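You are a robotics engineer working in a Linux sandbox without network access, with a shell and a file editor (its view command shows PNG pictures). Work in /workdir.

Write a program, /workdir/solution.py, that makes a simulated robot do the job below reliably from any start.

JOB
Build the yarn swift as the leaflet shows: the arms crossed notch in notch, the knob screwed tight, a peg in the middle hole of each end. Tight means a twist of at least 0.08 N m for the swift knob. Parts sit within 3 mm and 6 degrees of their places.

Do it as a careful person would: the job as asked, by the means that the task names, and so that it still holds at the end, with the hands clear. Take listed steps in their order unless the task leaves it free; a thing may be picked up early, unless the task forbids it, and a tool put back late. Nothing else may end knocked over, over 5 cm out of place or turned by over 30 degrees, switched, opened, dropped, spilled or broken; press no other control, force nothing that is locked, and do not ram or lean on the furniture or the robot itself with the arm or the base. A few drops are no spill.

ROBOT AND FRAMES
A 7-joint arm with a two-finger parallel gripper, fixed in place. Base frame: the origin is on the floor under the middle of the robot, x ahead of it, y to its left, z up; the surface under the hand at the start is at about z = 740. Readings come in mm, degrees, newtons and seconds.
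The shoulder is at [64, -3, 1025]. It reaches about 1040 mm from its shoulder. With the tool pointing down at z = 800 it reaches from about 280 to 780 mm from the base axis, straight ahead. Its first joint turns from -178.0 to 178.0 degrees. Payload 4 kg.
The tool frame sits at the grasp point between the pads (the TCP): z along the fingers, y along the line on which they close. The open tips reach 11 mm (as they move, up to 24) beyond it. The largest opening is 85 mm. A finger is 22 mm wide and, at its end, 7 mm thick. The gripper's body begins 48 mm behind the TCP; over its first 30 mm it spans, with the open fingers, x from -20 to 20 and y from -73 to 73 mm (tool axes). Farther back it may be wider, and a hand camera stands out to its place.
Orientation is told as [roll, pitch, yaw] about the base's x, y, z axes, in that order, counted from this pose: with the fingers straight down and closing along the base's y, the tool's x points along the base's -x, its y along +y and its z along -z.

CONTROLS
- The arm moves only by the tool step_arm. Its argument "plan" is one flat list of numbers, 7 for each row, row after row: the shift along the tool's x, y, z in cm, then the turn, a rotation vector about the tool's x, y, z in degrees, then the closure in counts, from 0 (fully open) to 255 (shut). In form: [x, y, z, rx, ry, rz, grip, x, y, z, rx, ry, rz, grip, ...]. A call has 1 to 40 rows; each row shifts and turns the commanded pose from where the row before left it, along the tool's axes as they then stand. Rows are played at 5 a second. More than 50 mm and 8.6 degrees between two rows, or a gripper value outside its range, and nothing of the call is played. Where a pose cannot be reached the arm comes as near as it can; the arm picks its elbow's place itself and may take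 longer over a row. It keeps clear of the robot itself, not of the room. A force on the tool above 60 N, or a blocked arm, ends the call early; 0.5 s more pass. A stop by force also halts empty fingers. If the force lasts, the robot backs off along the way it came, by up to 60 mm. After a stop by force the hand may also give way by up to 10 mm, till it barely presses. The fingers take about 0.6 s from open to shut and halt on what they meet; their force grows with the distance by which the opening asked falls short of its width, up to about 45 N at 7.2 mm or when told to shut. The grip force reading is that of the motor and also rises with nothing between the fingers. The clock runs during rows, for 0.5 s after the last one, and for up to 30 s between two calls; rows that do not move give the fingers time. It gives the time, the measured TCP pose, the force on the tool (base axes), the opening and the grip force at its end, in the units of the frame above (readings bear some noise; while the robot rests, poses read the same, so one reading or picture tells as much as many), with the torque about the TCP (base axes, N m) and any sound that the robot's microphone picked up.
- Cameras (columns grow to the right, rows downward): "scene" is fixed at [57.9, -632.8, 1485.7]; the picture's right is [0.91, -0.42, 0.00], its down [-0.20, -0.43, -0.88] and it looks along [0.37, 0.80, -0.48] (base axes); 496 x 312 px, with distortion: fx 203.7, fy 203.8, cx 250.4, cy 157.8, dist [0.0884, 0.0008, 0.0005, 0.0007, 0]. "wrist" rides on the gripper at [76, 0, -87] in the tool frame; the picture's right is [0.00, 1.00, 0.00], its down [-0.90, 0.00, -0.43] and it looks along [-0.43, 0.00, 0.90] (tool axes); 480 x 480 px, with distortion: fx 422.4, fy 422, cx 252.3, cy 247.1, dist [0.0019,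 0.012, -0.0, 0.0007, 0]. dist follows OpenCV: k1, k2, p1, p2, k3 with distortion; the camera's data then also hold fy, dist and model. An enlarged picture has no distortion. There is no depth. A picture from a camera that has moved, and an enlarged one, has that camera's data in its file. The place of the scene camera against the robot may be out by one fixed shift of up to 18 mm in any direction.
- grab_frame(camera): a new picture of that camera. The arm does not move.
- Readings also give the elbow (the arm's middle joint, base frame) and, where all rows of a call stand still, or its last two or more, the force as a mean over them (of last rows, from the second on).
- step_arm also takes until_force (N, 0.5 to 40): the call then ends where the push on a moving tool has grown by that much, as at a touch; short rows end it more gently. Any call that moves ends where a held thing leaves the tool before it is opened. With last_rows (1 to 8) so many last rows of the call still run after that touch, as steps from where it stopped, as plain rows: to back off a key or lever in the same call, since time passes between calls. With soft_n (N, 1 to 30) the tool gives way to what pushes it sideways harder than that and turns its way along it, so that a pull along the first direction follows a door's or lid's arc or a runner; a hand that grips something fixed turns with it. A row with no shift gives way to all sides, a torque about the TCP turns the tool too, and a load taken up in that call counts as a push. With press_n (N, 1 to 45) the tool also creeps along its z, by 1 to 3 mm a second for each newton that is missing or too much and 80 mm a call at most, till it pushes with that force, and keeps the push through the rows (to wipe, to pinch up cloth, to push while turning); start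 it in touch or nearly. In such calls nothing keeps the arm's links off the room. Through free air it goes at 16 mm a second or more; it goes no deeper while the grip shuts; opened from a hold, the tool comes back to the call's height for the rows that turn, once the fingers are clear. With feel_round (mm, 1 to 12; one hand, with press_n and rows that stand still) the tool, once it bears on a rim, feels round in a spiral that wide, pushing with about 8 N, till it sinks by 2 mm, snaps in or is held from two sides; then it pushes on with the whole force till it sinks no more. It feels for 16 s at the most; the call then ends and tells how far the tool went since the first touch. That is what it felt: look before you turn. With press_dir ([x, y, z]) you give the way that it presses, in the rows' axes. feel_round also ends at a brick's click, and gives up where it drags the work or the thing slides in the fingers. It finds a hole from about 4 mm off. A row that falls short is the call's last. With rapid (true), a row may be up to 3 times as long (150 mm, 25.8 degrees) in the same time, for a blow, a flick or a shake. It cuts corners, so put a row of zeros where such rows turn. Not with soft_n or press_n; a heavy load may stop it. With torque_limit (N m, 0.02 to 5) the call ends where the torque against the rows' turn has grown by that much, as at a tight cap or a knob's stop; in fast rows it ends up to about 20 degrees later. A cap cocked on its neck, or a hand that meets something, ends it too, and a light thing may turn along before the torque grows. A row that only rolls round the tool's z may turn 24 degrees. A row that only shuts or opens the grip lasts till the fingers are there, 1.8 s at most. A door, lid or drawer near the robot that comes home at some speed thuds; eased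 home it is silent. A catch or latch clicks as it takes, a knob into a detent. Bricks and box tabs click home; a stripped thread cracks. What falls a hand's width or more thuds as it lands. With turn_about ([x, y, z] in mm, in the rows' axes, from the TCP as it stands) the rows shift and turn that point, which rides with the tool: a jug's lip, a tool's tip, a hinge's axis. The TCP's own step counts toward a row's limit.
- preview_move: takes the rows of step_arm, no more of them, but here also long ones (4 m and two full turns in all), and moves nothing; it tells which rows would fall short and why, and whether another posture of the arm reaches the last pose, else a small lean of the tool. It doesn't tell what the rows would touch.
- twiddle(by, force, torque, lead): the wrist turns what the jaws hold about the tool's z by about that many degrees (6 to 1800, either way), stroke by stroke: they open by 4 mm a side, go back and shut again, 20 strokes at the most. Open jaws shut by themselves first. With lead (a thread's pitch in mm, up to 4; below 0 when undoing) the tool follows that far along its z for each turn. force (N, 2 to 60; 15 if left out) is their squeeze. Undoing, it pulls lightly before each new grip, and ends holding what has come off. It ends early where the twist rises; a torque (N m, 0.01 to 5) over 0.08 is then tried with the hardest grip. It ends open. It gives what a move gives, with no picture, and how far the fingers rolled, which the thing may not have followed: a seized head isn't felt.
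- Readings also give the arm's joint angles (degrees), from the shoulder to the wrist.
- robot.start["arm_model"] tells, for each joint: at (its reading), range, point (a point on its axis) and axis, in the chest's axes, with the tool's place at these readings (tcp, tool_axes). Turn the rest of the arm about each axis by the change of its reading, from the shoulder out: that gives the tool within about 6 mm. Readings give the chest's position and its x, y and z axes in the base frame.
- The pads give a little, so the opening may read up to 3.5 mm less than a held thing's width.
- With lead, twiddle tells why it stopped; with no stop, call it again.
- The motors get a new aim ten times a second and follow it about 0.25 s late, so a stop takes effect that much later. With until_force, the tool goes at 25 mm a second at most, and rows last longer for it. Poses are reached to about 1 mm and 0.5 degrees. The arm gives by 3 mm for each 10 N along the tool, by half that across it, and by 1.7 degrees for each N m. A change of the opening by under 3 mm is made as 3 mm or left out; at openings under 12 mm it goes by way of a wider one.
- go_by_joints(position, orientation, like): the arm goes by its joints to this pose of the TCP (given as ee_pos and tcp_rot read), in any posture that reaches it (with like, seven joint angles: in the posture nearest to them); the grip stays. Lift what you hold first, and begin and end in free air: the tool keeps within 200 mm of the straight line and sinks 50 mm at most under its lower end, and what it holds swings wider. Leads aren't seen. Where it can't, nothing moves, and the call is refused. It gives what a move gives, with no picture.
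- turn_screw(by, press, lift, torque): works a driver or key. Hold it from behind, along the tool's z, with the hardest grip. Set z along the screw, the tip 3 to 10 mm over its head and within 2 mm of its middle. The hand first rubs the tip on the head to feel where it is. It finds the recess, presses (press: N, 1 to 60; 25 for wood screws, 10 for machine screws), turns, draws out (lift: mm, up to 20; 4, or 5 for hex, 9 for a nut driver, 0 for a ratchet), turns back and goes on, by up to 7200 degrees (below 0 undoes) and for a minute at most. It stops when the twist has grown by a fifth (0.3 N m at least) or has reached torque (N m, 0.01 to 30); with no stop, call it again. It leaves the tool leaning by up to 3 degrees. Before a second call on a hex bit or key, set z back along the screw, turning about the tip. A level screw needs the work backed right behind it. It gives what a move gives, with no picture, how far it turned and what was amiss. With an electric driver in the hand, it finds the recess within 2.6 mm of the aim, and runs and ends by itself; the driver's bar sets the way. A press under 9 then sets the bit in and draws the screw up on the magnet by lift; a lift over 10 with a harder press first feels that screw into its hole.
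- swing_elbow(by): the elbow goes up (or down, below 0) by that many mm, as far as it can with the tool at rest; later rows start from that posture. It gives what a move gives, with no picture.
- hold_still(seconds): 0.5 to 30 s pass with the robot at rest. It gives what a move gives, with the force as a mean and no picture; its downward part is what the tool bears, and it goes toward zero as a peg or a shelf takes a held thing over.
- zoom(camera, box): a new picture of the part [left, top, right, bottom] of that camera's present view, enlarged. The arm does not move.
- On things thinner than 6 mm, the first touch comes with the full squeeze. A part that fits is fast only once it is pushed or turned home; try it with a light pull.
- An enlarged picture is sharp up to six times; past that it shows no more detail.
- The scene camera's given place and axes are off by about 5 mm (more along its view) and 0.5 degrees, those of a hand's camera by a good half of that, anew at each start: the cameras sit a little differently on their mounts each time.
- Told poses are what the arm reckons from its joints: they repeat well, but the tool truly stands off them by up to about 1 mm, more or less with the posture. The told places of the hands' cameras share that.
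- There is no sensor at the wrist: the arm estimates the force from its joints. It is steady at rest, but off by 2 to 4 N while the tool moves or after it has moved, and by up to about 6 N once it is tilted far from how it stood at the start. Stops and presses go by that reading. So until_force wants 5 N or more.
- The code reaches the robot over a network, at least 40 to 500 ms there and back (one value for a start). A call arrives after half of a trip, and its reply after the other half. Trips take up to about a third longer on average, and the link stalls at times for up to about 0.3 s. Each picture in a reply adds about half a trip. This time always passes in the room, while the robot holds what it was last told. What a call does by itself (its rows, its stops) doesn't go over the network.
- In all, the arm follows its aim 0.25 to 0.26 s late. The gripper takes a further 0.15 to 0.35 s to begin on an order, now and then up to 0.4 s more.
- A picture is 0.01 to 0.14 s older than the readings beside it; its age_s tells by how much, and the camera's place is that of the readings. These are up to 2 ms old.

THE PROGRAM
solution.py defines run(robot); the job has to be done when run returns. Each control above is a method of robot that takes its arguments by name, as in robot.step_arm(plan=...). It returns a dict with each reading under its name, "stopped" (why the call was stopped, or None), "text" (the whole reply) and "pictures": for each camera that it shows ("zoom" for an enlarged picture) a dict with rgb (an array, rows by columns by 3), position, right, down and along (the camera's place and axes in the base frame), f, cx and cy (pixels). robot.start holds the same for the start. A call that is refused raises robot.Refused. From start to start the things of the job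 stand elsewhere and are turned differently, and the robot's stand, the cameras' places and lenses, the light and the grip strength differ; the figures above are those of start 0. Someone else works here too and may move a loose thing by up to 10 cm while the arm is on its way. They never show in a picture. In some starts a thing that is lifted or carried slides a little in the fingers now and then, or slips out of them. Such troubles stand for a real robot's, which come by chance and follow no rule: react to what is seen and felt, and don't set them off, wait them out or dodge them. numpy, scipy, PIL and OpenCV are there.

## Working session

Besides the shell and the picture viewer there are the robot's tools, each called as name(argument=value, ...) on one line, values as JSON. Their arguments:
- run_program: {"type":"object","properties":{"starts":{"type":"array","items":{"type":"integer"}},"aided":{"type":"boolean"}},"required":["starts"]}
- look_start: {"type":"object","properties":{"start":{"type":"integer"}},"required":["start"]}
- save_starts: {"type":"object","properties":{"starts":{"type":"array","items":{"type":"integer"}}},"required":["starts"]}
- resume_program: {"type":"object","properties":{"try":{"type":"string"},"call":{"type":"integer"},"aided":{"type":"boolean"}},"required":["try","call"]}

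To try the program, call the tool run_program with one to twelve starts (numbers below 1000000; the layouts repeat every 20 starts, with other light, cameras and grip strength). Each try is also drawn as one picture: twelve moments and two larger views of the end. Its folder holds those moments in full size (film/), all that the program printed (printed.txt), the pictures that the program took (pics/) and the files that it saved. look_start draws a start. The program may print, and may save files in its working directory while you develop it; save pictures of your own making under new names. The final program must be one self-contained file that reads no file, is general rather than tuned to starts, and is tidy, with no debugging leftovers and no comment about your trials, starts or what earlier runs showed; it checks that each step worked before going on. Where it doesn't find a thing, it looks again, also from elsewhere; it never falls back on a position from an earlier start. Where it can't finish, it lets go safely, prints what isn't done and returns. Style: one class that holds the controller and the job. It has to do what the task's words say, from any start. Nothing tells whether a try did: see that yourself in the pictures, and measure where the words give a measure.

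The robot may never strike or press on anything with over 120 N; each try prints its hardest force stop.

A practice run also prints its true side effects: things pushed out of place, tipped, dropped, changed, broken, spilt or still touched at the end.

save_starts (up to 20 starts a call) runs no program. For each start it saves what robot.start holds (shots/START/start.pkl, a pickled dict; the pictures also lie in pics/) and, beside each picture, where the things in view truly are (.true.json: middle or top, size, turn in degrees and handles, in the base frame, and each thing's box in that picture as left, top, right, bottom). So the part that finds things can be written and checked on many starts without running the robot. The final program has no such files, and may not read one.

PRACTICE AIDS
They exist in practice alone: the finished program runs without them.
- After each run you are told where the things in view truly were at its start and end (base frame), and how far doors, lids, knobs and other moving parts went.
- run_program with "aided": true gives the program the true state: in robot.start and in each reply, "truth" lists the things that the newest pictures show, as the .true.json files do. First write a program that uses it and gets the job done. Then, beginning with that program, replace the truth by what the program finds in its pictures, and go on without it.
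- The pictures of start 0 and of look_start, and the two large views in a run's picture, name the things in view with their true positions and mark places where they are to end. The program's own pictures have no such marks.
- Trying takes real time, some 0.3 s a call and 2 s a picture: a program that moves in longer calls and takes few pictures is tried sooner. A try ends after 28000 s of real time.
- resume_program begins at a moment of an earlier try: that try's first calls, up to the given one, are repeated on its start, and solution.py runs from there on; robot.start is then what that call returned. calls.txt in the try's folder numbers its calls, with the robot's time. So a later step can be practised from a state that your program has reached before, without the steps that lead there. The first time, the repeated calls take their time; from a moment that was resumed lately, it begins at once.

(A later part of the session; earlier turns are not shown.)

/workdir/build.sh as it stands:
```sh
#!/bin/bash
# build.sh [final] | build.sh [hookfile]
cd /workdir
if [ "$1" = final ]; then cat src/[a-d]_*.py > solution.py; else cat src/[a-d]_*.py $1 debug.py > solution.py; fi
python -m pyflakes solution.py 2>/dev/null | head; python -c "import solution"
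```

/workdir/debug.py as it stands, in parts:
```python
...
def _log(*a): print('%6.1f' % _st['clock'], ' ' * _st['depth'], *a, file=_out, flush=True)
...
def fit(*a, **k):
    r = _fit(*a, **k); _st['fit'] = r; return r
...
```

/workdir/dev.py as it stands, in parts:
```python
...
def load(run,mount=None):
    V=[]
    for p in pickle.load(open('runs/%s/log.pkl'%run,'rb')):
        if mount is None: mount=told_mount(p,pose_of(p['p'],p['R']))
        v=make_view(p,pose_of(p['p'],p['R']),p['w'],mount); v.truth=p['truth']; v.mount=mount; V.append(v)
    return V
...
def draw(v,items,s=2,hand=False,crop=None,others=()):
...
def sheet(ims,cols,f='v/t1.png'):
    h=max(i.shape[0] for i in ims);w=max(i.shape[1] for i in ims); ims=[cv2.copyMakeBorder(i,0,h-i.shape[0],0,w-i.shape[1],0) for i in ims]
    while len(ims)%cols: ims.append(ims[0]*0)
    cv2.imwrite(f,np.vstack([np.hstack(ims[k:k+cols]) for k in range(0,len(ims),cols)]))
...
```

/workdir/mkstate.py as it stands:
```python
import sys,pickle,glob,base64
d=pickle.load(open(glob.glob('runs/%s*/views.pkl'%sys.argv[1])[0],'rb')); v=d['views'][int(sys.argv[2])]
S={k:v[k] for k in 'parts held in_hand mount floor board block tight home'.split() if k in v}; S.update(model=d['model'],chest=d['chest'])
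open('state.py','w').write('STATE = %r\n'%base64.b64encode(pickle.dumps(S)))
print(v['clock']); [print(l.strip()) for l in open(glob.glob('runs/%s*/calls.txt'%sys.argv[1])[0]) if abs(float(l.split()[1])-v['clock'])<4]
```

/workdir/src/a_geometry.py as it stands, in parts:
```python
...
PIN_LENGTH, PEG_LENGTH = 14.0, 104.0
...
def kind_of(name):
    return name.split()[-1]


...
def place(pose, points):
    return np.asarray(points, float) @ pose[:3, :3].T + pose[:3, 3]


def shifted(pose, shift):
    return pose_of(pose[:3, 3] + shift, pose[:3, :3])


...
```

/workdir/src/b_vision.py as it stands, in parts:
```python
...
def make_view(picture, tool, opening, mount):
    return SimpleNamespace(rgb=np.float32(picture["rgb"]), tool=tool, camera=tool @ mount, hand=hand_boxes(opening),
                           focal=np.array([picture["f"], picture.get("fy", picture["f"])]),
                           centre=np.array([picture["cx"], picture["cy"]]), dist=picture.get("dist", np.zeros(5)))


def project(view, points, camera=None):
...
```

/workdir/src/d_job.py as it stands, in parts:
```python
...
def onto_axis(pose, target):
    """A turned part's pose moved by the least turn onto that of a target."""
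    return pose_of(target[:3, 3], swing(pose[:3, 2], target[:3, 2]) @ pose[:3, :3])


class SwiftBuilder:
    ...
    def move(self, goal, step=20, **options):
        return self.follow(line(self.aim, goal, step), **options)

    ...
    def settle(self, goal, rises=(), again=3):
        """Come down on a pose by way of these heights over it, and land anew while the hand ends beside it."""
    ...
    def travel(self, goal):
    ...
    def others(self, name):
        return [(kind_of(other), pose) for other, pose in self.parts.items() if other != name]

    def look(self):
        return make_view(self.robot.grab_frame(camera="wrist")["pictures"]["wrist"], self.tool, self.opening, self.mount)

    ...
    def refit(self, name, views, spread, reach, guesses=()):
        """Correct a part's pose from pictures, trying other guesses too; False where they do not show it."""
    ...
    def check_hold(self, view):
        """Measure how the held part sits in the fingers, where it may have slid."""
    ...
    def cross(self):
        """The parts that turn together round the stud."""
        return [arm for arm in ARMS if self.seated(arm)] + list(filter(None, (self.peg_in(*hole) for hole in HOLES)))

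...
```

```bash
cd /workdir && awk '$1>=395 && $1<=600' runs/031_start2/log.txt | cut -c1-200 | grep -v "rough" | head -150
```

```text
 426.2    LOOK 32 <514.6 388.8 834.3|-176.3 0.3 0.5>
 426.2    refit knob . . 3
 426.2      = True sc 0.90 n 67 [514.36 388.71 808.99] ax [ 0.19 -0.25 57.3 ] h -119.5 err [-0.6  0.7 -0. ] tilt 0 yaw -23.0
 426.2    settle <514.4 388.7 835.0|-176.3 0.0 0.0>
 429.5      = None [ 0.14 -0.01  0.31  0.01 -0.1   0.  ] F [0.5, 0.8, 0.4]
 442.3    STOP the twist at the wrist rose to the torque asked for None [514.7, 388.8, 835.3] [0.4, 1.1, 0.2] 11.0
 442.3    LOOK 33 <514.7 388.8 835.3|156.0 0.0 0.0>
 442.3    refit knob . . 3
 442.3      = True sc 0.86 n 66 [514.32 388.77 808.45] ax [ 0.19 -0.25 57.3 ] h -119.5 err [-0.6  0.7 -0.6] tilt 0 yaw -41.0
 444.6  fit_peg upper arm 1
 444.6   take third peg .
 444.6    grasp third peg .
 444.6     plan third peg .
 444.6       = <344.8 564.3 815.9|-15.0 25.0 0.0>
 453.8     LOOK 34 <344.4 563.7 885.2|-15.1 25.1 -0.1>
 453.8     refit third peg . . 4
 453.8       = True sc 0.88 n 152 [344.71 564.96 749.85] ax [ 0.14  0.02 57.3 ] h -0.0 err [-1.2 -0.  -0.1] tilt 0 yaw -45.0
 453.8     feel_to <344.9 565.0 821.9|-15.0 25.1 -0.1>
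 457.9       = True [ 0.24  0.51  0.65 -0.04 -0.   -0.06] F [0.1, 0.9, 1.9]
 457.9     LOOK 35 <345.1 565.5 822.5|-15.1 25.1 -0.1>
 457.9     refit third peg . . 4
 457.9       = True sc 0.86 n 161 [344.84 565.   750.04] ax [ 0.27  0.09 57.3 ] h -0.0 err [-0.9  0.1  0. ] tilt 0 yaw -45.0
 457.9     settle <345.1 565.1 816.0|-15.0 25.2 -0.2> .
 462.3       = None [-0.14 -0.09 -0.24  0.11 -0.16 -0.1 ] F [1.0, 0.0, -0.2]
 463.7      = True
 463.7   lift
 463.7    feel_to <345.1 565.1 840.9|-15.0 25.2 -0.1>
 465.9      = True [ 0.31 -0.36  0.76  0.07 -0.1  -0.06] F [-1.5, -0.2, -0.2]
 465.9    LOOK 36 <345.4 564.7 841.7|-15.1 25.1 0.0>
 465.9    check_hold .
 465.9      in hand [-27.15   0.13  59.12] [ 23.99   0.06 -52.04] sc 0.77 w 16.4 err [-0.7 -0.1  0.6] tilt 0 yaw -45.0
 473.1   LOOK 37 <431.9 259.7 906.9|-44.8 24.9 -0.4>
 473.1   check_hold .
 473.1     in hand [-27.21   0.06  59.03] [ 24.08   0.1  -52.  ] sc 0.84 w 16.4 err [-0.1  0.8  0.9] tilt 0 yaw -75.0
 473.1   refit upper arm . . 8
 473.1     = True sc 0.95 n 78 [515.7  387.79 797.95] ax [ -0.79   0.45 -57.29] h -136.3 err [-0.3 -0.2 -0. ] tilt 180 yaw 44.0
 476.1   settle <408.3 283.3 873.6|-45.1 25.7 -0.1> . 5
 479.8     = None [ 0.21 -0.12 -0.43 -0.17  0.   -0.17] F [-0.8, 1.8, 0.2]
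 479.8   feel_to <408.2 283.4 865.6|-45.1 25.7 -0.1> 1.5 6
 482.0     = True [ 0.22  0.01  0.47 -0.11 -0.06 -0.21] F [0.5, -0.7, 1.3]
 482.0   LOOK 38 <408.4 283.4 866.1|-45.3 25.6 -0.2>
 482.0   check_hold .
 482.0     in hand [-27.14   0.12  59.03] [ 24.04   0.06 -52.01] sc 0.80 w 16.4 err [-0.7 -0.3  1.1] tilt 1 yaw -75.0
 482.0   refit upper arm . . 4
 482.0     = True sc 0.84 n 39 [515.79 387.71 797.95] ax [ -0.87   0.42 -57.29] h -136.2 err [-0.2 -0.3 -0. ] tilt 180 yaw 44.0
 482.0   settle <408.3 283.3 859.1|-45.1 25.7 -0.3> . 1
 486.1     = None [-0.02 -0.12  0.3  -0.08 -0.07 -0.17] F [1.3, 1.4, -1.7]
 486.1   release
 490.9    LOOK 39 <408.2 282.8 929.3|-45.3 26.1 0.0>
 490.9     = .
 490.9   refit upper arm . . 5
 490.9     = True sc 0.87 n 36 [515.67 387.54 797.96] ax [ -0.81   0.37 -57.29] h -136.6 err [-0.3 -0.5 -0. ] tilt 180 yaw 44.0
 490.9   refit third peg . . 4
 490.9     = True sc 0.86 n 130 [407.24 283.87 791.38] ax [ 0.23  0.05 57.3 ] h -30.2 err [-0.5 -0.1 -1.6] tilt 0 yaw -75.0
 490.9  fit_peg upper arm -1
 490.9   take first peg .
 490.9    grasp first peg .
 490.9     plan first peg .
 490.9       = <294.6 515.3 815.8|-30.0 25.0 -0.0>
 495.2     LOOK 40 <294.5 515.3 885.8|-29.9 25.3 -0.4>
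 495.2     refit first peg . . 4
 495.2       = True sc 0.80 n 152 [295.31 515.34 749.75] ax [ 0.13  0.05 57.3 ] h -0.0 err [-0.6 -0.6 -0.3] tilt 0 yaw -45.0
 495.2     feel_to <295.5 515.4 821.7|-30.0 25.1 -0.1>
 499.2       = True [-0.46  0.3   0.25 -0.1   0.33  0.07] F [0.0, 0.8, 0.9]
 499.2     LOOK 41 <295.0 515.7 822.0|-29.9 25.3 -0.4>
 499.2     refit first peg . . 4
 499.2       = True sc 0.92 n 160 [295.34 515.03 749.84] ax [ 0.26  0.09 57.3 ] h -0.0 err [-0.4 -0.9 -0.2] tilt 0 yaw -45.0
 499.2     settle <295.6 515.1 815.8|-30.0 25.2 -0.2> .
 503.9       = None [ 0.16  0.27  0.37  0.18 -0.29  0.06] F [-0.2, 0.0, 0.3]
 505.5      = True
 505.5   lift
 505.5    feel_to <295.7 515.2 841.0|-30.0 25.1 -0.1>
 507.7      = True [-0.21 -0.04  0.62 -0.14  0.31  0.05] F [-0.5, 0.0, 0.7]
 507.7    LOOK 42 <295.5 515.2 841.6|-29.9 25.3 -0.4>
 507.7    check_hold .
 507.7      in hand [-27.91  -0.14  59.62] [ 24.47   0.32 -51.81] sc 0.81 w 16.8 err [-0.7  0.4  0.8] tilt 0 yaw -45.0
 516.0   LOOK 43 <601.7 464.7 908.2|-135.1 25.1 -0.5>
 516.0   check_hold .
 516.0     in hand [-27.94  -0.18  59.55] [ 24.5    0.35 -51.8 ] sc 0.85 w 16.8 err [-1.2 -0.2  0.4] tilt 1 yaw -150.0
 516.0   refit upper arm . . 8
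 516.0     = True sc 0.79 n 52 [515.68 387.64 797.96] ax [ -0.6    0.38 -57.3 ] h -135.8 err [-0.3 -0.4 -0. ] tilt 180 yaw 44.0
 519.0   settle <623.8 491.7 873.3|-134.9 25.2 -0.3> . 5
 522.8     = None [-0.07  0.03  0.01 -0.03  0.18  0.25] F [-0.8, 1.7, -1.5]
 522.8   feel_to <623.7 491.7 865.3|-134.9 25.2 -0.3> 1.5 6
 525.0     = True [ 0.21 -0.23 -0.09 -0.03  0.18  0.25] F [-1.0, 0.0, -1.0]
 525.0   LOOK 44 <623.9 491.5 865.2|-134.7 25.0 -0.5>
 525.0   check_hold .
 525.0     in hand [-27.9   -0.16  59.53] [ 24.51   0.33 -51.79] sc 0.87 w 16.8 err [-1.  -0.4  0.5] tilt 0 yaw -150.0
 525.0   refit upper arm . . 4
 525.0     = True sc 0.84 n 36 [515.52 387.49 797.96] ax [ -0.66   0.38 -57.29] h -136.1 err [-0.5 -0.5 -0. ] tilt 180 yaw 44.0
 525.0   settle <623.9 491.2 858.4|-134.9 25.1 -0.4> . 1
 529.1     = None [-0.1   0.14  0.26 -0.05  0.12  0.15] F [-1.8, -1.5, -1.3]
 529.1   release
 534.0    LOOK 45 <623.7 491.2 928.3|-134.8 25.0 -0.5>
 534.0     = .
 534.0   refit upper arm . . 5
 534.0     = True sc 0.59 n 66 [515.59 387.58 797.96] ax [ -0.87   0.05 -57.29] h -136.1 err [-0.4 -0.4 -0. ] tilt 180 yaw 44.0
 534.0   refit first peg . . 4
 534.0     = True sc 0.90 n 135 [623.08 492.   790.93] ax [ 0.27 -0.18 57.3 ] h -104.8 err [-1.7 -0.2 -2.1] tilt 0 yaw -150.0
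 534.0  fit_peg lower arm 1
 534.0   take fourth peg .
 534.0    grasp fourth peg .
 534.0     plan fourth peg .
 534.0       = <302.7 607.8 815.9|-165.0 25.0 -0.0>
 539.1     LOOK 46 <302.8 607.3 884.2|-165.0 25.3 0.1>
 539.1     refit fourth peg . . 4
 539.1       = True sc 0.82 n 153 [301.9  607.06 749.79] ax [ 0.13 -0.07 57.3 ] h 0.0 err [-1.  -1.  -0.2] tilt 0 yaw -45.0
 539.1     feel_to <302.0 607.0 821.8|-165.0 24.9 -0.1>
 543.2       = True [ 0.25  0.02 -0.09 -0.19 -0.03 -0.04] F [1.5, -0.5, 1.6]
 543.2     LOOK 47 <302.3 607.0 821.7|-165.0 24.9 0.1>
 543.2     refit fourth peg . . 4
 543.2       = True sc 0.90 n 161 [302.01 606.67 749.69] ax [ 0.13 -0.13 57.3 ] h 0.0 err [-0.9 -1.4 -0.3] tilt 0 yaw -45.0
 543.2     settle <302.2 606.5 815.7|-165.0 24.9 -0.2> .
 546.1       = None [ 0.24 -0.13 -0.39  0.17  0.18 -0.03] F [1.7, 0.1, -0.4]
 547.5      = True
 547.5   lift
 547.5    feel_to <302.3 606.5 840.5|-165.0 24.9 -0.2>
 549.7      = True [0.44 0.52 0.17 0.19 0.13 0.02] F [-0.5, -0.3, 0.8]
 549.7    LOOK 48 <302.7 607.0 840.7|-165.0 24.8 -0.5>
 549.7    check_hold .
 549.7      in hand [-27.59  -0.09  59.59] [ 24.12   0.44 -51.98] sc 0.81 w 16.4 err [-0.2 -0.2  0. ] tilt 1 yaw -45.0
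 554.1   LOOK 49 <377.7 506.2 908.3|165.3 25.2 0.5>
 554.1   check_hold .
 554.1     in hand [-27.88  -0.21  59.38] [ 24.31   0.49 -51.88] sc 0.85 w 16.4 err [-1.4 -0.1 -0.3] tilt 0 yaw -75.0
 554.1   refit lower arm . . 8
 554.1     = True sc 0.64 n 62 [514.64 387.71 797.95] ax [-0.18 -0.35 57.3 ] h 134.5 err [-1.4 -0.3 -0. ] tilt 0 yaw -46.0
 557.0   settle <409.3 494.5 873.9|165.0 25.2 0.1> . 5
 560.8     = None [-0.04 -0.1   0.12  0.18 -0.06 -0.16] F [0.0, -1.3, 0.4]
 560.8   feel_to <409.4 494.5 865.9|165.0 25.2 0.1> 1.5 6
 563.0    STOP  thud, thud [409.4, 494.3, 865.9] [-1.0, -0.9, 1.0] 
 563.0     = True [ 0.03 -0.25  0.02 -0.17  0.04  0.27] F [-1.0, -0.9, 1.0]
 563.0   LOOK 50 <409.4 494.3 865.9|165.3 25.2 0.3>
 563.0   check_hold .
 563.0     in hand [-28.52  -0.34  59.07] [ 25.27   0.49 -51.43] sc 0.81 w 16.4 err [-0.4 -0.9  0.3] tilt 1 yaw -71.0
 563.0   refit lower arm . . 4
 563.0     = True sc 0.75 n 40 [514.58 387.72 797.95] ax [-0.05 -0.48 57.3 ] h 135.0 err [-0.4 -0.3 -0. ] tilt 0 yaw -45.0
 563.0   settle <408.1 493.7 859.6|165.0 26.1 0.0> . 1
 567.2     = None [-0.02  0.35  0.47 -0.25  0.06  0.17] F [0.0, 0.4, -0.6]
 567.2   release
 571.7    LOOK 51 <408.2 493.5 930.0|164.8 26.1 0.0>
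 571.7     = .
 571.7   refit lower arm . . 5
 571.7     = True sc 0.79 n 76 [514.44 387.72 797.96] ax [-0.46 -0.57 57.3 ] h 134.9 err [-0.6 -0.3 -0. ] tilt 0 yaw -45.0
 571.7   refit fourth peg . . 4
 571.7     = True sc 0.78 n 132 [408.97 494.07 790.63] ax [-0.49 -0.13 57.3 ] h -29.8 err [-1.5 -0.  -2.4] tilt 0 yaw -70.0
 571.7  fit_peg lower arm -1
 571.7   take second peg .
 571.7    grasp second peg .
 571.7     plan second peg .
 571.7       = <252.5 558.7 815.9|165.0 25.0 0.0>
```

View /workdir/runs/031_start2/film.png

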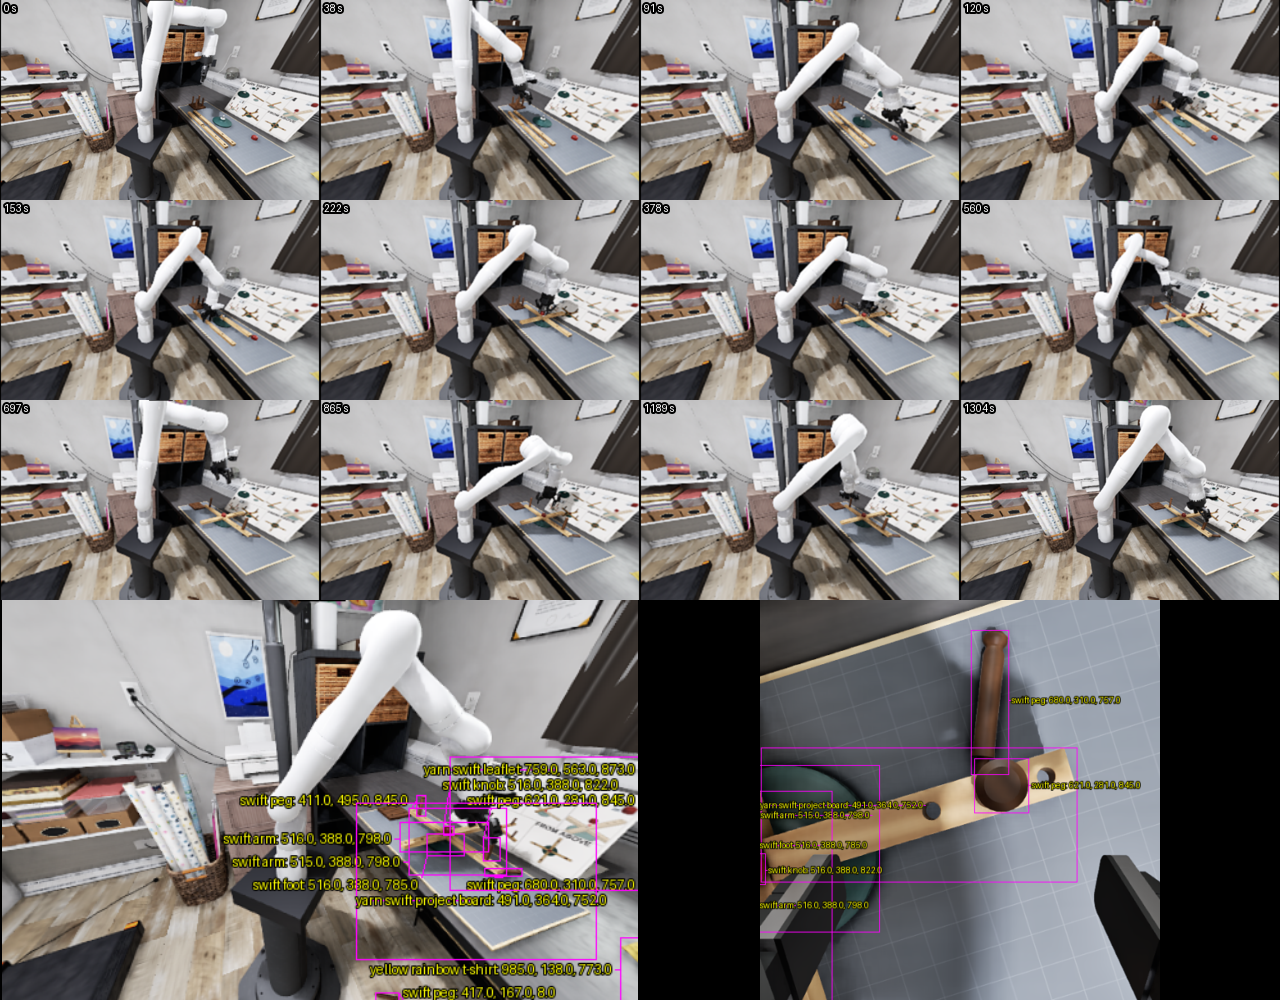

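```bash
cd /workdir && cat an_peg.py; cat h_x.py; python an_peg.py 031 2>&1 | tail -40; python mkstate.py 031_start2 49
```

```text
from dev import *
for run in sys.argv[1:]:
  for f in sorted(glob.glob('runs/%s*/views.pkl'%run)):
    V=pickle.load(open(f,'rb'))['views']; out=[]
    for i,v in enumerate(V):
        if v['held'] and 'peg' in v['held'] and v['truth']:
            p=v['parts'][v['held']]; h=p[2,3]-(v['floor']+58-14)
            if abs(h-7)<3.5:
                arms=[t for t in v['truth'] if t['name']=='swift arm']
                out.append('%d:%d%s'%(i,min(arms[0]['tilt'],180-arms[0]['tilt']),v['held'][:2]))
    print(f[5:16],' '.join(out))
LIMIT = 5000
def HOOK(b):
    b.unwind(); b.set_opening(16)
    rng = np.random.default_rng(0); R = {}
    for n in range(10):
        p = np.r_[(515, 318) + 150 * direction(45 + 90 * n)[:2] + rng.normal(0, 20, 2), 900]
        yaws = [y for y in range(0, 360, 15) if np.isfinite(strain(b.links, pose_of(p, tool_axes(y, 25))))]
        g = pose_of(p, tool_axes(min(yaws, key=lambda y: strain(b.links, pose_of(p, tool_axes(y, 25))) + rng.random() * 0.5), 25))
        u = unit(p * FLAT); t = np.cross(Z, u); A = np.array([u, t, Z])
        def err(g): return A @ difference(b.tool, g)[:3]
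        def path(*offs): 
            P = [b.aim]
            for o in offs: P += line(P[-1], shifted(g, np.array(o, float) @ A), 8)[1:]
            b.follow(P)
        for tag, offs in dict(up=[(0, 0, 2.5), (0, 0, 0)], side=[(0, 4, 6), (0, 0, 3), (0, 0, 0)], diag=[(0, 3, 4), (0, 0, 0)],
                              dither=[(0, 3, 4), (0, -2, 1), (0, 1.2, 1), (0, -0.7, 0), (0, 0.3, 0), (0, 0, 0)]).items():
            b.travel(shifted(g, [25, -20, 35])); b.travel(raised(g, 14)); E = []
            for k in range(5): path(*offs); E.append(err(g))
            for k in (3, 6): b.move(raised(g, -k), 1.5); E.append(err(raised(g, -k)))
            R.setdefault(tag, []).append(E)
    _pk.dump(R, open('R.pkl', 'wb'))
    for tag, E in R.items():
        E = np.array(E); _log(tag, 'rms\n', np.sqrt((E ** 2).mean(0)).T, '\nmax lateral', norm(E[..., :2], axis=-1).max(0))
    return True
031_start2/ 38:0th 44:0fi 50:0fo 56:0se
031_start3/ 
031_start5/ 54:0fo 60:0se 66:0th 72:0fi
031_start6/ 62:0th 68:0fi 74:0fo 80:0se
031_start7/ 49:0th 55:0fi 61:0fo 67:0se
031_start8/ 41:0fo 43:0fo 45:0fo 47:0fo 57:0fo 63:0fi 69:0th 75:0se
554.1
194 554.1 s step_arm
195 554.4 s grab_frame
196 557.0 s step_arm
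```

```bash
cd /workdir && cat > h_x.py <<'EOF'
LIMIT = 5000
def HOOK(b):
    out = []
    arm, end = "lower arm", 1
    def snap(tag, point, half):
        v = b.look()
        c = project(v, point)
        box = [int(c[0] - half), int(c[1] - half), int(c[0] + half), int(c[1] + half)]
        d = b.robot.zoom(camera="wrist", box=box)
        _log(tag, box, d['text'][:600])
        w = b.robot.grab_frame(camera='wrist')
        out.append(dict(tag=tag, box=box, zoom=d['pictures']['zoom'], wrist=w['pictures']['wrist'], tool=b.tool, mount=b.mount, parts=dict(b.parts), in_hand=b.in_hand, opening=b.opening, truth=w.get('truth')))
        _pk.dump(out, open('zoom.pkl', 'wb'))
        return v
    v = b.look(); b.check_hold(v); b.refit(arm, [v], (0.5, 0.5, 0.05, 2, 2, 3), 8)
    wanted = b.tool.copy()
    def seating(rise):
        hole = b.hole(arm, end)
        return shifted(onto_axis(wanted @ b.in_hand, hole) @ inv(b.in_hand), hole[:3, 2] * rise)
    top = b.hole(arm, end)[:3, 3] + Z * PIN_LENGTH
    snap('far', top, 110); snap('far2', top, 45); snap('farpeg', b.parts[b.held][:3, 3], 45)
    b.travel(seating(PIN_LENGTH + 16))
    snap('16', top, 110)
    b.settle(seating(PIN_LENGTH + 1), (5, 2.5), 5)
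    snap('1', top, 110); snap('1b', top, 45)
    return True
EOF
./build.sh "state.py h_x.py"
```

```text
(no output)
```

resume_program(try="031_start2", call=195, aided=true)

```text
start 2: the program ran to its end; ended at 571 s after 24 calls; force stops 0; side effects: swift peg is still touched; picture: runs/032_start2/film.png
truly, at the start (base frame, mm): swift arm middle [395.0, 268.0, 758.0], turned -45.0 degrees; swift arm middle [435.0, 308.0, 758.0], turned -45.0 degrees; swift peg middle [296.0, 516.0, 802.0], turned -45.0 degrees; swift peg middle [254.0, 558.0, 802.0], turned -45.0 degrees; swift peg middle [346.0, 565.0, 802.0], turned -45.0 degrees; swift peg middle [303.0, 608.0, 802.0], turned -45.0 degrees; swift knob middle [693.0, 290.0, 762.0], turned 170.0 degrees; yarn swift project board middle [491.0, 364.0, 752.0], turned -45.0 degrees; swift foot middle [515.0, 388.0, 785.0], turned -45.0 degrees
truly, at the end (base frame, mm): swift arm middle [516.0, 388.0, 798.0], turned -46.0 degrees; swift arm middle [516.0, 388.0, 798.0], turned 44.0 degrees; swift peg middle [625.0, 492.0, 845.0], turned -150.0 degrees; swift peg middle [254.0, 558.0, 802.0], turned -45.0 degrees; swift peg middle [407.0, 285.0, 845.0], turned -75.0 degrees; swift peg middle [410.0, 495.0, 860.0], turned -74.0 degrees; swift knob middle [515.0, 388.0, 822.0], turned -41.0 degrees; yarn swift project board middle [491.0, 364.0, 752.0], turned -45.0 degrees; swift foot middle [515.0, 388.0, 785.0], turned -45.0 degrees; yarn swift leaflet middle [759.0, 563.0, 873.0], turned -42.0 degrees
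```

```bash
cd /workdir && grep -v "^ *[0-9.]* *  =" runs/032_start2/log.txt | cut -c1-700 | head -20; cat > t_z.py <<'EOF'
from dev import *
D=pickle.load(open('runs/032_start2/zoom.pkl','rb'))
ims=[]
for d in D:
    z=d['zoom']; w=d['wrist']
    print(d['tag'],d['box'],z['rgb'].shape,{k:z[k] for k in z if k!='rgb'})
    ims.append(cv2.resize(np.uint8(z['rgb'])[:,:,::-1],(500,500),interpolation=cv2.INTER_AREA))
print({k:w[k] for k in w if k!='rgb'})
sheet(ims,3)
EOF
python t_z.py
```

```text
 554.4  LOOK 0 <377.5 506.2 908.0|165.3 25.2 0.5>
 554.4  check_hold .
 554.4    in hand [-27.89  -0.25  59.41] [ 24.31   0.51 -51.89] sc 0.84 w 16.4 err [-1.6 -0.1 -0.6] tilt 0 yaw -75.0
 554.4  refit lower arm . . 8
 554.4  LOOK 1 <377.5 506.2 908.0|165.3 25.2 0.5>
 554.4  far [146, 124, 366, 344] 2.18 times; it has an f, cx and cy of its own
 554.4  LOOK 2 <377.5 506.2 908.0|165.3 25.2 0.5>
 554.4  far2 [211, 189, 301, 279] 5.33 times; it has an f, cx and cy of its own
 554.4  LOOK 3 <377.5 506.2 908.0|165.3 25.2 0.5>
 554.4  farpeg [206, 269, 296, 359] 5.33 times; it has an f, cx and cy of its own
 561.7  LOOK 4 <407.9 494.0 887.8|165.3 25.3 -0.1>
 561.7  16 [140, 196, 360, 416] 2.18 times; it has an f, cx and cy of its own
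 561.7  settle <408.9 494.6 873.3|165.3 25.4 0.3> . 5
 568.4  LOOK 5 <408.7 494.7 873.6|165.3 25.6 0.4>
 568.4  1 [141, 204, 361, 424] 2.18 times; it has an f, cx and cy of its own
 568.4  LOOK 6 <408.7 494.7 873.6|165.3 25.6 0.4>
 568.4  1b [206, 269, 296, 359] 5.33 times; it has an f, cx and cy of its own
 568.4  cpu 1.591377618
far [146, 124, 366, 344] (480, 480, 3) {'position': array([ 408.6,  500.3, 1018.8]), 'right': array([-0.25, -0.97,  0.01]), 'down': array([-0.97,  0.25,  0.01]), 'along': array([-0.01, -0.01, -1.  ]), 'f': 920.8, 'cx': 232.0, 'cy': 268.5, 'age_s': 0.045}
far2 [211, 189, 301, 279] (480, 480, 3) {'position': array([ 408.6,  500.3, 1018.8]), 'right': array([-0.25, -0.97,  0.01]), 'down': array([-0.97,  0.25,  0.01]), 'along': array([-0.01, -0.01, -1.  ]), 'f': 2250.3, 'cx': 220.4, 'cy': 309.9, 'age_s': 0.044}
farpeg [206, 269, 296, 359] (480, 480, 3) {'position': array([ 408.6,  500.3, 1018.8]), 'right': array([-0.25, -0.97,  0.01]), 'down': array([-0.97,  0.25,  0.01]), 'along': array([-0.01, -0.01, -1.  ]), 'f': 2250.3, 'cx': 246.9, 'cy': -116.7, 'age_s': 0.029}
16 [140, 196, 360, 416] (480, 480, 3) {'position': array([438.3, 487.1, 998.5]), 'right': array([-0.25, -0.97, -0.  ]), 'down': array([-0.97,  0.25,  0.  ]), 'along': array([-0.,  0., -1.]), 'f': 921.5, 'cx': 245.0, 'cy': 111.4, 'age_s': 0.035}
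1 [141, 204, 361, 424] (480, 480, 3) {'position': array([438.6, 488.5, 984.7]), 'right': array([-0.25, -0.97,  0.01]), 'down': array([-0.97,  0.25, -0.  ]), 'along': array([ 0.  , -0.01, -1.  ]), 'f': 921.5, 'cx': 242.9, 'cy': 94.0, 'age_s': 0.018}
1b [206, 269, 296, 359] (480, 480, 3) {'position': array([438.6, 488.5, 984.6]), 'right': array([-0.25, -0.97,  0.01]), 'down': array([-0.97,  0.25, -0.  ]), 'along': array([ 0.  , -0.01, -1.  ]), 'f': 2250.3, 'cx': 246.9, 'cy': -116.7, 'age_s': 0.037}
{'position': array([438.6, 488.5, 984.6]), 'right': array([-0.25, -0.97,  0.01]), 'down': array([-0.97,  0.25, -0.  ]), 'along': array([ 0.  , -0.01, -1.  ]), 'f': 422.4, 'cx': 252.3, 'cy': 247.1, 'fy': 422.0, 'dist': array([ 0.  ,  0.01, -0.  ,  0.  ,  0.  ]), 'model': 'radial', 'age_s': 0.022}
```

View /workdir/v/t1.png

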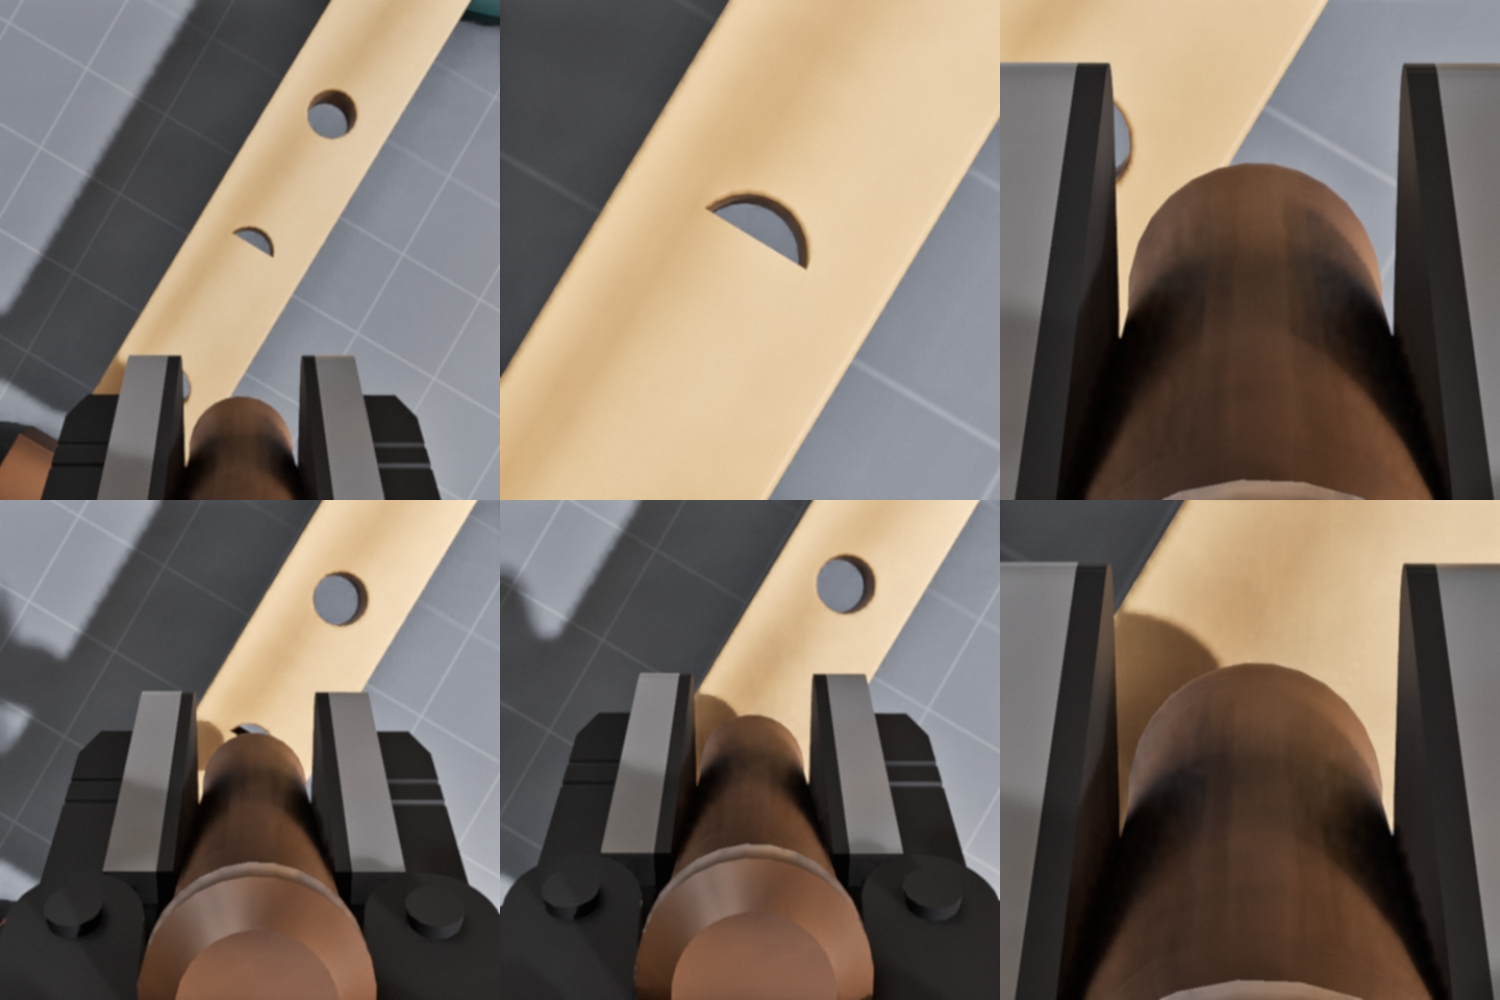

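```bash
cd /workdir && cat > t_z.py <<'EOF'
from dev import *
D=pickle.load(open('runs/032_start2/zoom.pkl','rb'))
ims=[]
for d in D:
    z=make_view(d['zoom'],d['tool'],d['opening'],d['mount']); w=make_view(d['wrist'],d['tool'],d['opening'],d['mount'])
    P=d['parts']; oth=lambda n:[(kind_of(k),p) for k,p in P.items() if k!=n]
    for tag,V in (('wide',[w]),('zoom',[z]),('both',[w,z])):
        a=fit(V,'arm',P['lower arm'],(0.5,0.5,0.05,2,2,3),4,oth('lower arm'))
        p=fit(V,'peg',P['fourth peg'],(2,0.6,2,0.6,2,0.6),2.5,oth('fourth peg'),d['tool'][:3,:3])
        h=place(a.pose,[150,0,9]); 
        print(d['tag'],tag,'hole',h,'%.2f %.0f'%(a.score,a.amount),'ax',a.pose[:3,2]*57.3,'peg in hand',(inv(d['tool'])@p.pose)[:3,3],'%.2f'%p.score,'rel',place(inv(a.pose),p.pose[:3,3])-[150,0,9])
    if d['tag'] in('far','1','1b','far2'): ims.append(draw(z,[('arm',a.pose),('peg',p.pose)],s=1.6))
sheet(ims,2)
EOF
python t_z.py
```

```text
far wide hole [409.15 494.53 807.08] 0.64 62 ax [-0.49 -0.55 57.3 ] peg in hand [-27.83  -0.24  59.34] 0.83 rel [30.29 14.19 35.54]
far zoom hole [408.92 494.37 807.05] 0.64 50 ax [-0.27 -0.32 57.3 ] peg in hand [-28.11  -0.17  59.79] 0.88 rel [30.28 14.13 34.97]
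far both hole [409.11 494.6  807.42] 0.70 112 ax [-0.82 -1.05 57.28] peg in hand [-27.86  -0.15  59.37] 0.84 rel [30.22 14.01 35.25]
far2 wide hole [409.17 494.54 807.03] 0.65 62 ax [-0.5  -0.53 57.3 ] peg in hand [-27.88  -0.24  59.38] 0.82 rel [30.3  14.25 35.53]
far2 zoom hole [409.58 494.86 806.78] 0.90 6 ax [-0.35 -0.25 57.3 ] peg in hand [-27.89  -0.25  59.41] 0.00 rel [30.27 15.   35.74]
far2 both hole [409.31 494.69 807.19] 0.69 68 ax [-0.77 -0.88 57.29] peg in hand [-27.88  -0.24  59.38] 0.82 rel [30.29 14.26 35.46]
farpeg wide hole [409.18 494.58 807.02] 0.65 62 ax [-0.57 -0.6  57.29] peg in hand [-27.87  -0.21  59.36] 0.84 rel [30.26 14.25 35.59]
farpeg zoom hole [409.84 495.07 806.45] 0.76 10 ax [-0.4  -0.12 57.3 ] peg in hand [-27.93  -0.21  59.54] 0.86 rel [30.15 15.45 35.98]
farpeg both hole [409.51 494.86 806.96] 0.74 72 ax [-1.14 -1.11 57.28] peg in hand [-27.88  -0.11  59.42] 0.82 rel [30.12 14.47 35.83]
16 wide hole [409.35 494.7  807.1 ] 0.80 40 ax [-0.27 -0.34 57.3 ] peg in hand [-27.87  -0.28  59.35] 0.83 rel [ 0.58  0.99 15.14]
16 zoom hole [409.16 494.6  807.5 ] 0.95 29 ax [-0.18 -0.47 57.3 ] peg in hand [-27.83  -0.11  59.32] 0.81 rel [ 0.45  0.93 14.79]
16 both hole [409.24 494.67 807.58] 0.86 69 ax [-0.2  -0.54 57.3 ] peg in hand [-27.89  -0.16  59.4 ] 0.83 rel [ 0.51  0.98 14.6 ]
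1 wide hole [409.42 494.82 807.01] 0.79 40 ax [-0.44 -0.46 57.3 ] peg in hand [-27.72  -0.35  59.32] 0.81 rel [-0.16  0.31  1.12]
1 zoom hole [409.32 494.75 807.4 ] 0.98 28 ax [-0.24 -0.48 57.3 ] peg in hand [-27.78  -0.12  59.34] 0.74 rel [-0.24  0.42  0.69]
1 both hole [409.38 494.82 807.53] 0.87 68 ax [-0.38 -0.68 57.29] peg in hand [-27.78  -0.23  59.39] 0.77 rel [-0.22  0.41  0.51]
1b wide hole [409.43 494.82 806.99] 0.80 40 ax [-0.44 -0.45 57.3 ] peg in hand [-27.72  -0.34  59.3 ] 0.81 rel [-0.15  0.34  1.16]
1b zoom hole [409.17 494.47 806.63] 0.00 0 ax [-0.35 -0.17 57.3 ] peg in hand [-27.88  -0.18  59.54] 0.79 rel [-0.13  0.07  1.23]
1b both hole [409.43 494.82 806.99] 0.80 40 ax [-0.44 -0.45 57.3 ] peg in hand [-27.72  -0.22  59.28] 0.77 rel [-0.2   0.44  1.18]
```

View /workdir/v/t1.png

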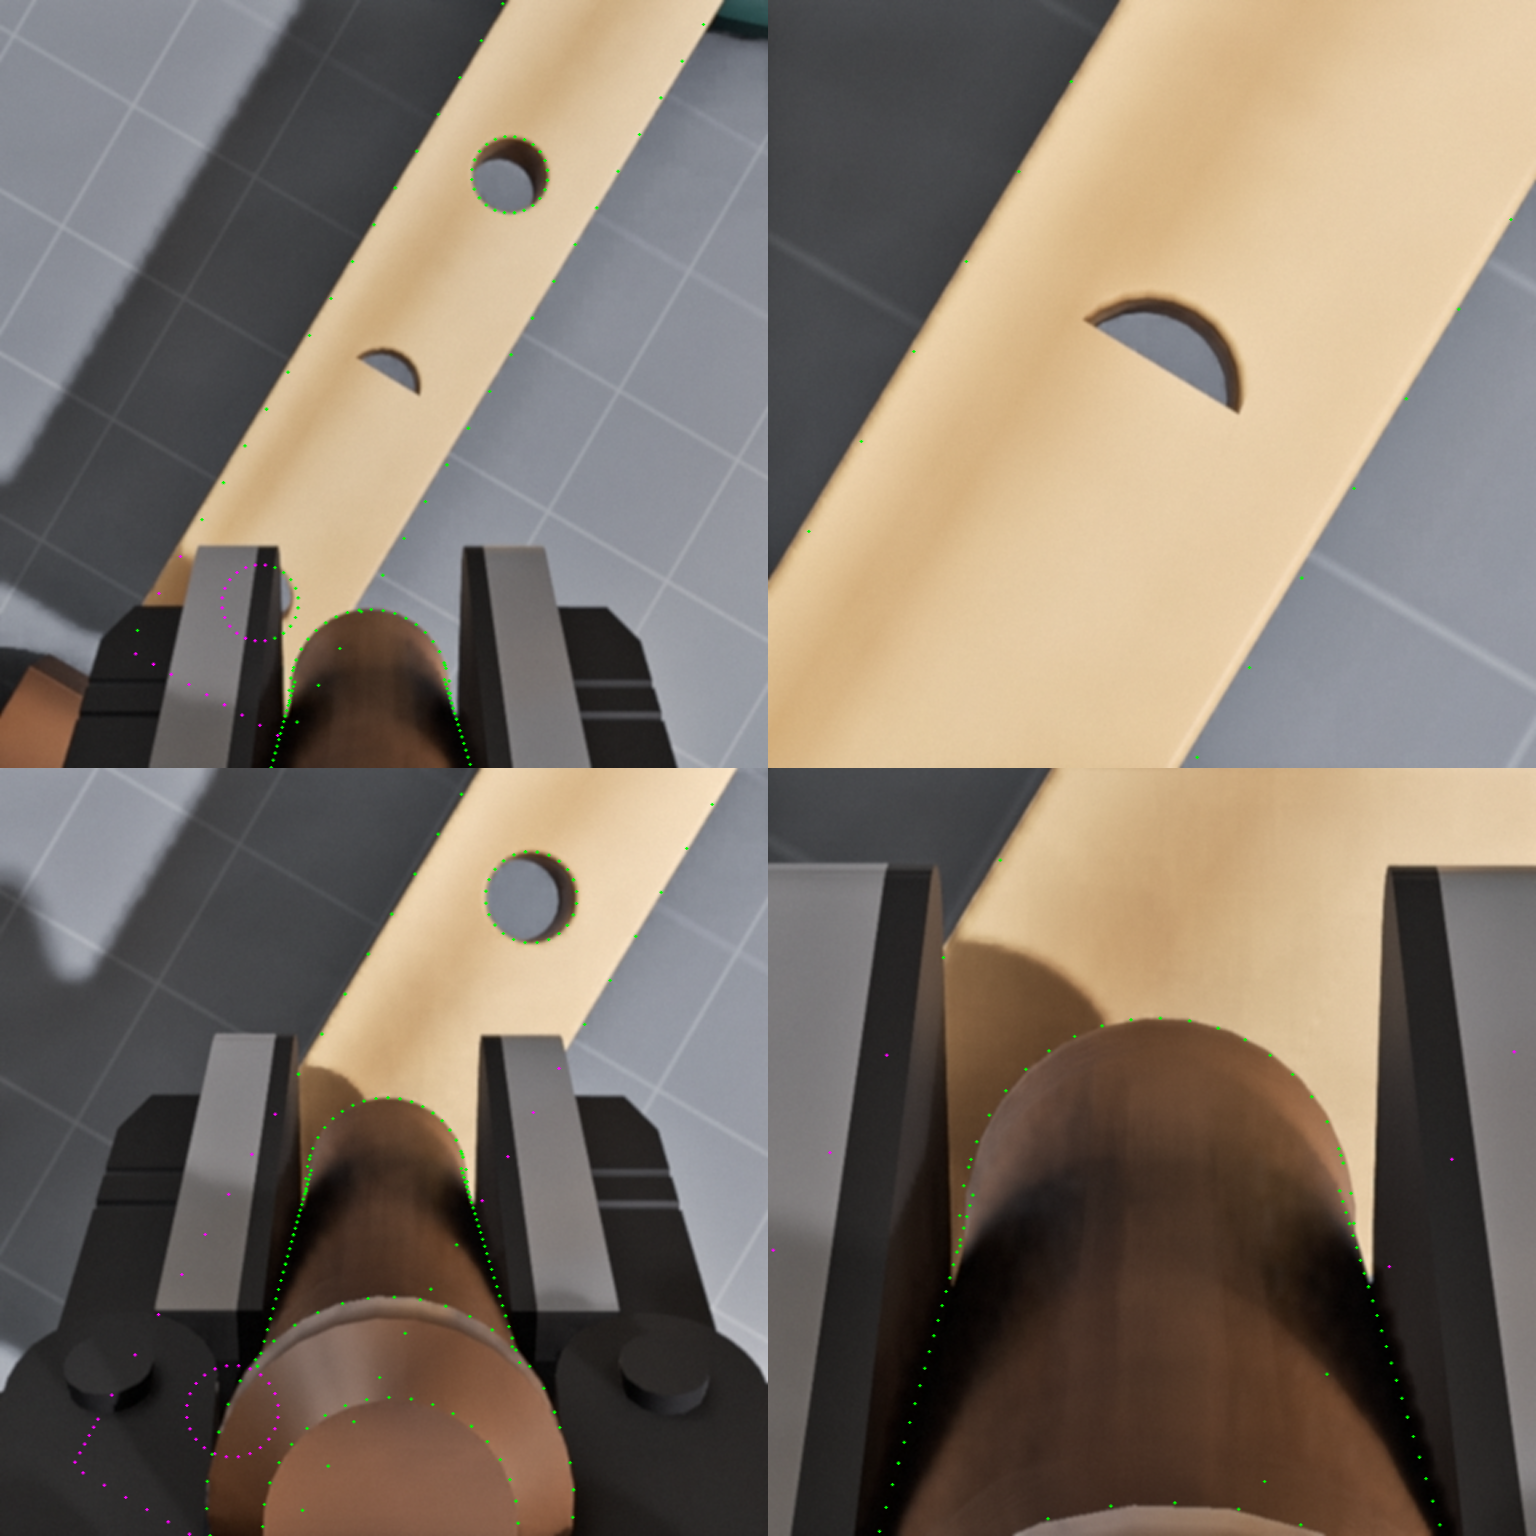

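```bash
cd /workdir && python mkstate.py 031_start2 43 && cat > h_x.py <<'EOF'
LIMIT = 5000
def HOOK(b):
    arm, end = "upper arm", -1
    out = []
    def both():
        v = b.look()
        c = project(v, b.hole(arm, end)[:3, 3] + Z * 14)
        box = [int(c[0] - 110), int(c[1] - 130), int(c[0] + 110), int(c[1] + 90)]
        d = b.robot.zoom(camera="wrist", box=box)
        out.append(dict(zoom=dict(d['pictures']['zoom'], rgb=cv2.imencode('.png', np.uint8(d['pictures']['zoom']['rgb']))[1]), view=len(_views) - 1))
        _pk.dump(out, open('zoom.pkl', 'wb'))
        return [v, make_view(d['pictures']['zoom'], b.tool, b.opening, b.mount)]
    def state():
        T = _st['truth']
        return [(t['centre'], t['tilt']) for t in T if t['name'] == 'swift peg' and t['centre'][2] > 825], [t['tilt'] for t in T if t['name'] == 'swift arm']
    v = b.look(); b.check_hold(v); b.refit(arm, [v], (0.5, 0.5, 0.05, 2, 2, 3), 8)
    wanted = b.tool.copy()
    def seating(rise, r=0, t=0):
        hole = b.hole(arm, end); u = b.parts[arm][:3, 0] * end
        return shifted(onto_axis(wanted @ b.in_hand, hole) @ inv(b.in_hand), hole[:3, 2] * rise + r * u + t * np.cross(Z, u))
    def rel(A):
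        u = A[:3, 0] * end; d = (b.tool @ b.in_hand)[:3, 3] - place(A, [150 * end, 0, -9])
        return np.array([d @ u, d @ np.cross(Z, u), d[2]])
    b.travel(seating(PIN_LENGTH + 16))
    for r in (0, 0.4, -0.3, 0.8, -0.6, 1.2, -0.9, 1.6, -1.2, 2.0):
        b.move(seating(PIN_LENGTH + 5, r), 3)
        V = both(); b.check_hold(V[0]); b.refit(arm, V, (0.5, 0.5, 0.05, 0.3, 0.3, 3), 3)
        b.settle(seating(PIN_LENGTH + 1, r), (2.5,), 3)
        A = b.parts[arm].copy()
        _log('## want', r, 'hover', rel(A), state())
        for depth in (1, 2.5, 4, 7):
            b.move(seating(PIN_LENGTH - depth, r), 1)
            V = both(); f = fit(V, 'arm', A, (0.3, 0.3, 0.05, 1.5, 1.5, 1), 3, b.others(arm))
            _log('##   depth', depth, rel(A), 'hole moved', (place(f.pose, [150 * end, 0, -9]) - place(A, [150 * end, 0, -9])), '%.2f' % f.score, 'F', b.force, state())
        b.move(seating(PIN_LENGTH + 3, r), 0.5)
    return True
EOF
./build.sh "state.py h_x.py"
```

```text
516.0
170 516.0 s step_arm
171 516.3 s grab_frame
172 519.0 s step_arm
```

resume_program(try="031_start2", call=171, aided=true)

```text
start 2: the program ran to its end; ended at 748 s after 199 calls; force stops 0; side effects: swift peg on the floor; swift peg is still touched; picture: runs/033_start2/film.png
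truly, at the start (base frame, mm): swift arm middle [395.0, 268.0, 758.0], turned -45.0 degrees; swift arm middle [435.0, 308.0, 758.0], turned -45.0 degrees; swift peg middle [296.0, 516.0, 802.0], turned -45.0 degrees; swift peg middle [254.0, 558.0, 802.0], turned -45.0 degrees; swift peg middle [346.0, 565.0, 802.0], turned -45.0 degrees; swift peg middle [303.0, 608.0, 802.0], turned -45.0 degrees; swift knob middle [693.0, 290.0, 762.0], turned 170.0 degrees; yarn swift project board middle [491.0, 364.0, 752.0], turned -45.0 degrees; swift foot middle [515.0, 388.0, 785.0], turned -45.0 degrees
truly, at the end (base frame, mm): swift arm middle [515.0, 388.0, 798.0], turned -48.0 degrees; swift arm middle [516.0, 389.0, 798.0], turned 41.0 degrees; swift peg middle [629.0, 489.0, 860.0], turned -157.0 degrees; swift peg middle [254.0, 558.0, 802.0], turned -45.0 degrees; swift peg middle [303.0, 608.0, 802.0], turned -45.0 degrees; swift knob middle [516.0, 388.0, 822.0], turned -41.0 degrees; yarn swift leaflet middle [759.0, 563.0, 873.0], turned -42.0 degrees; swift foot middle [516.0, 388.0, 785.0], turned -45.0 degrees; yarn swift project board middle [491.0, 364.0, 752.0], turned -45.0 degrees
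```

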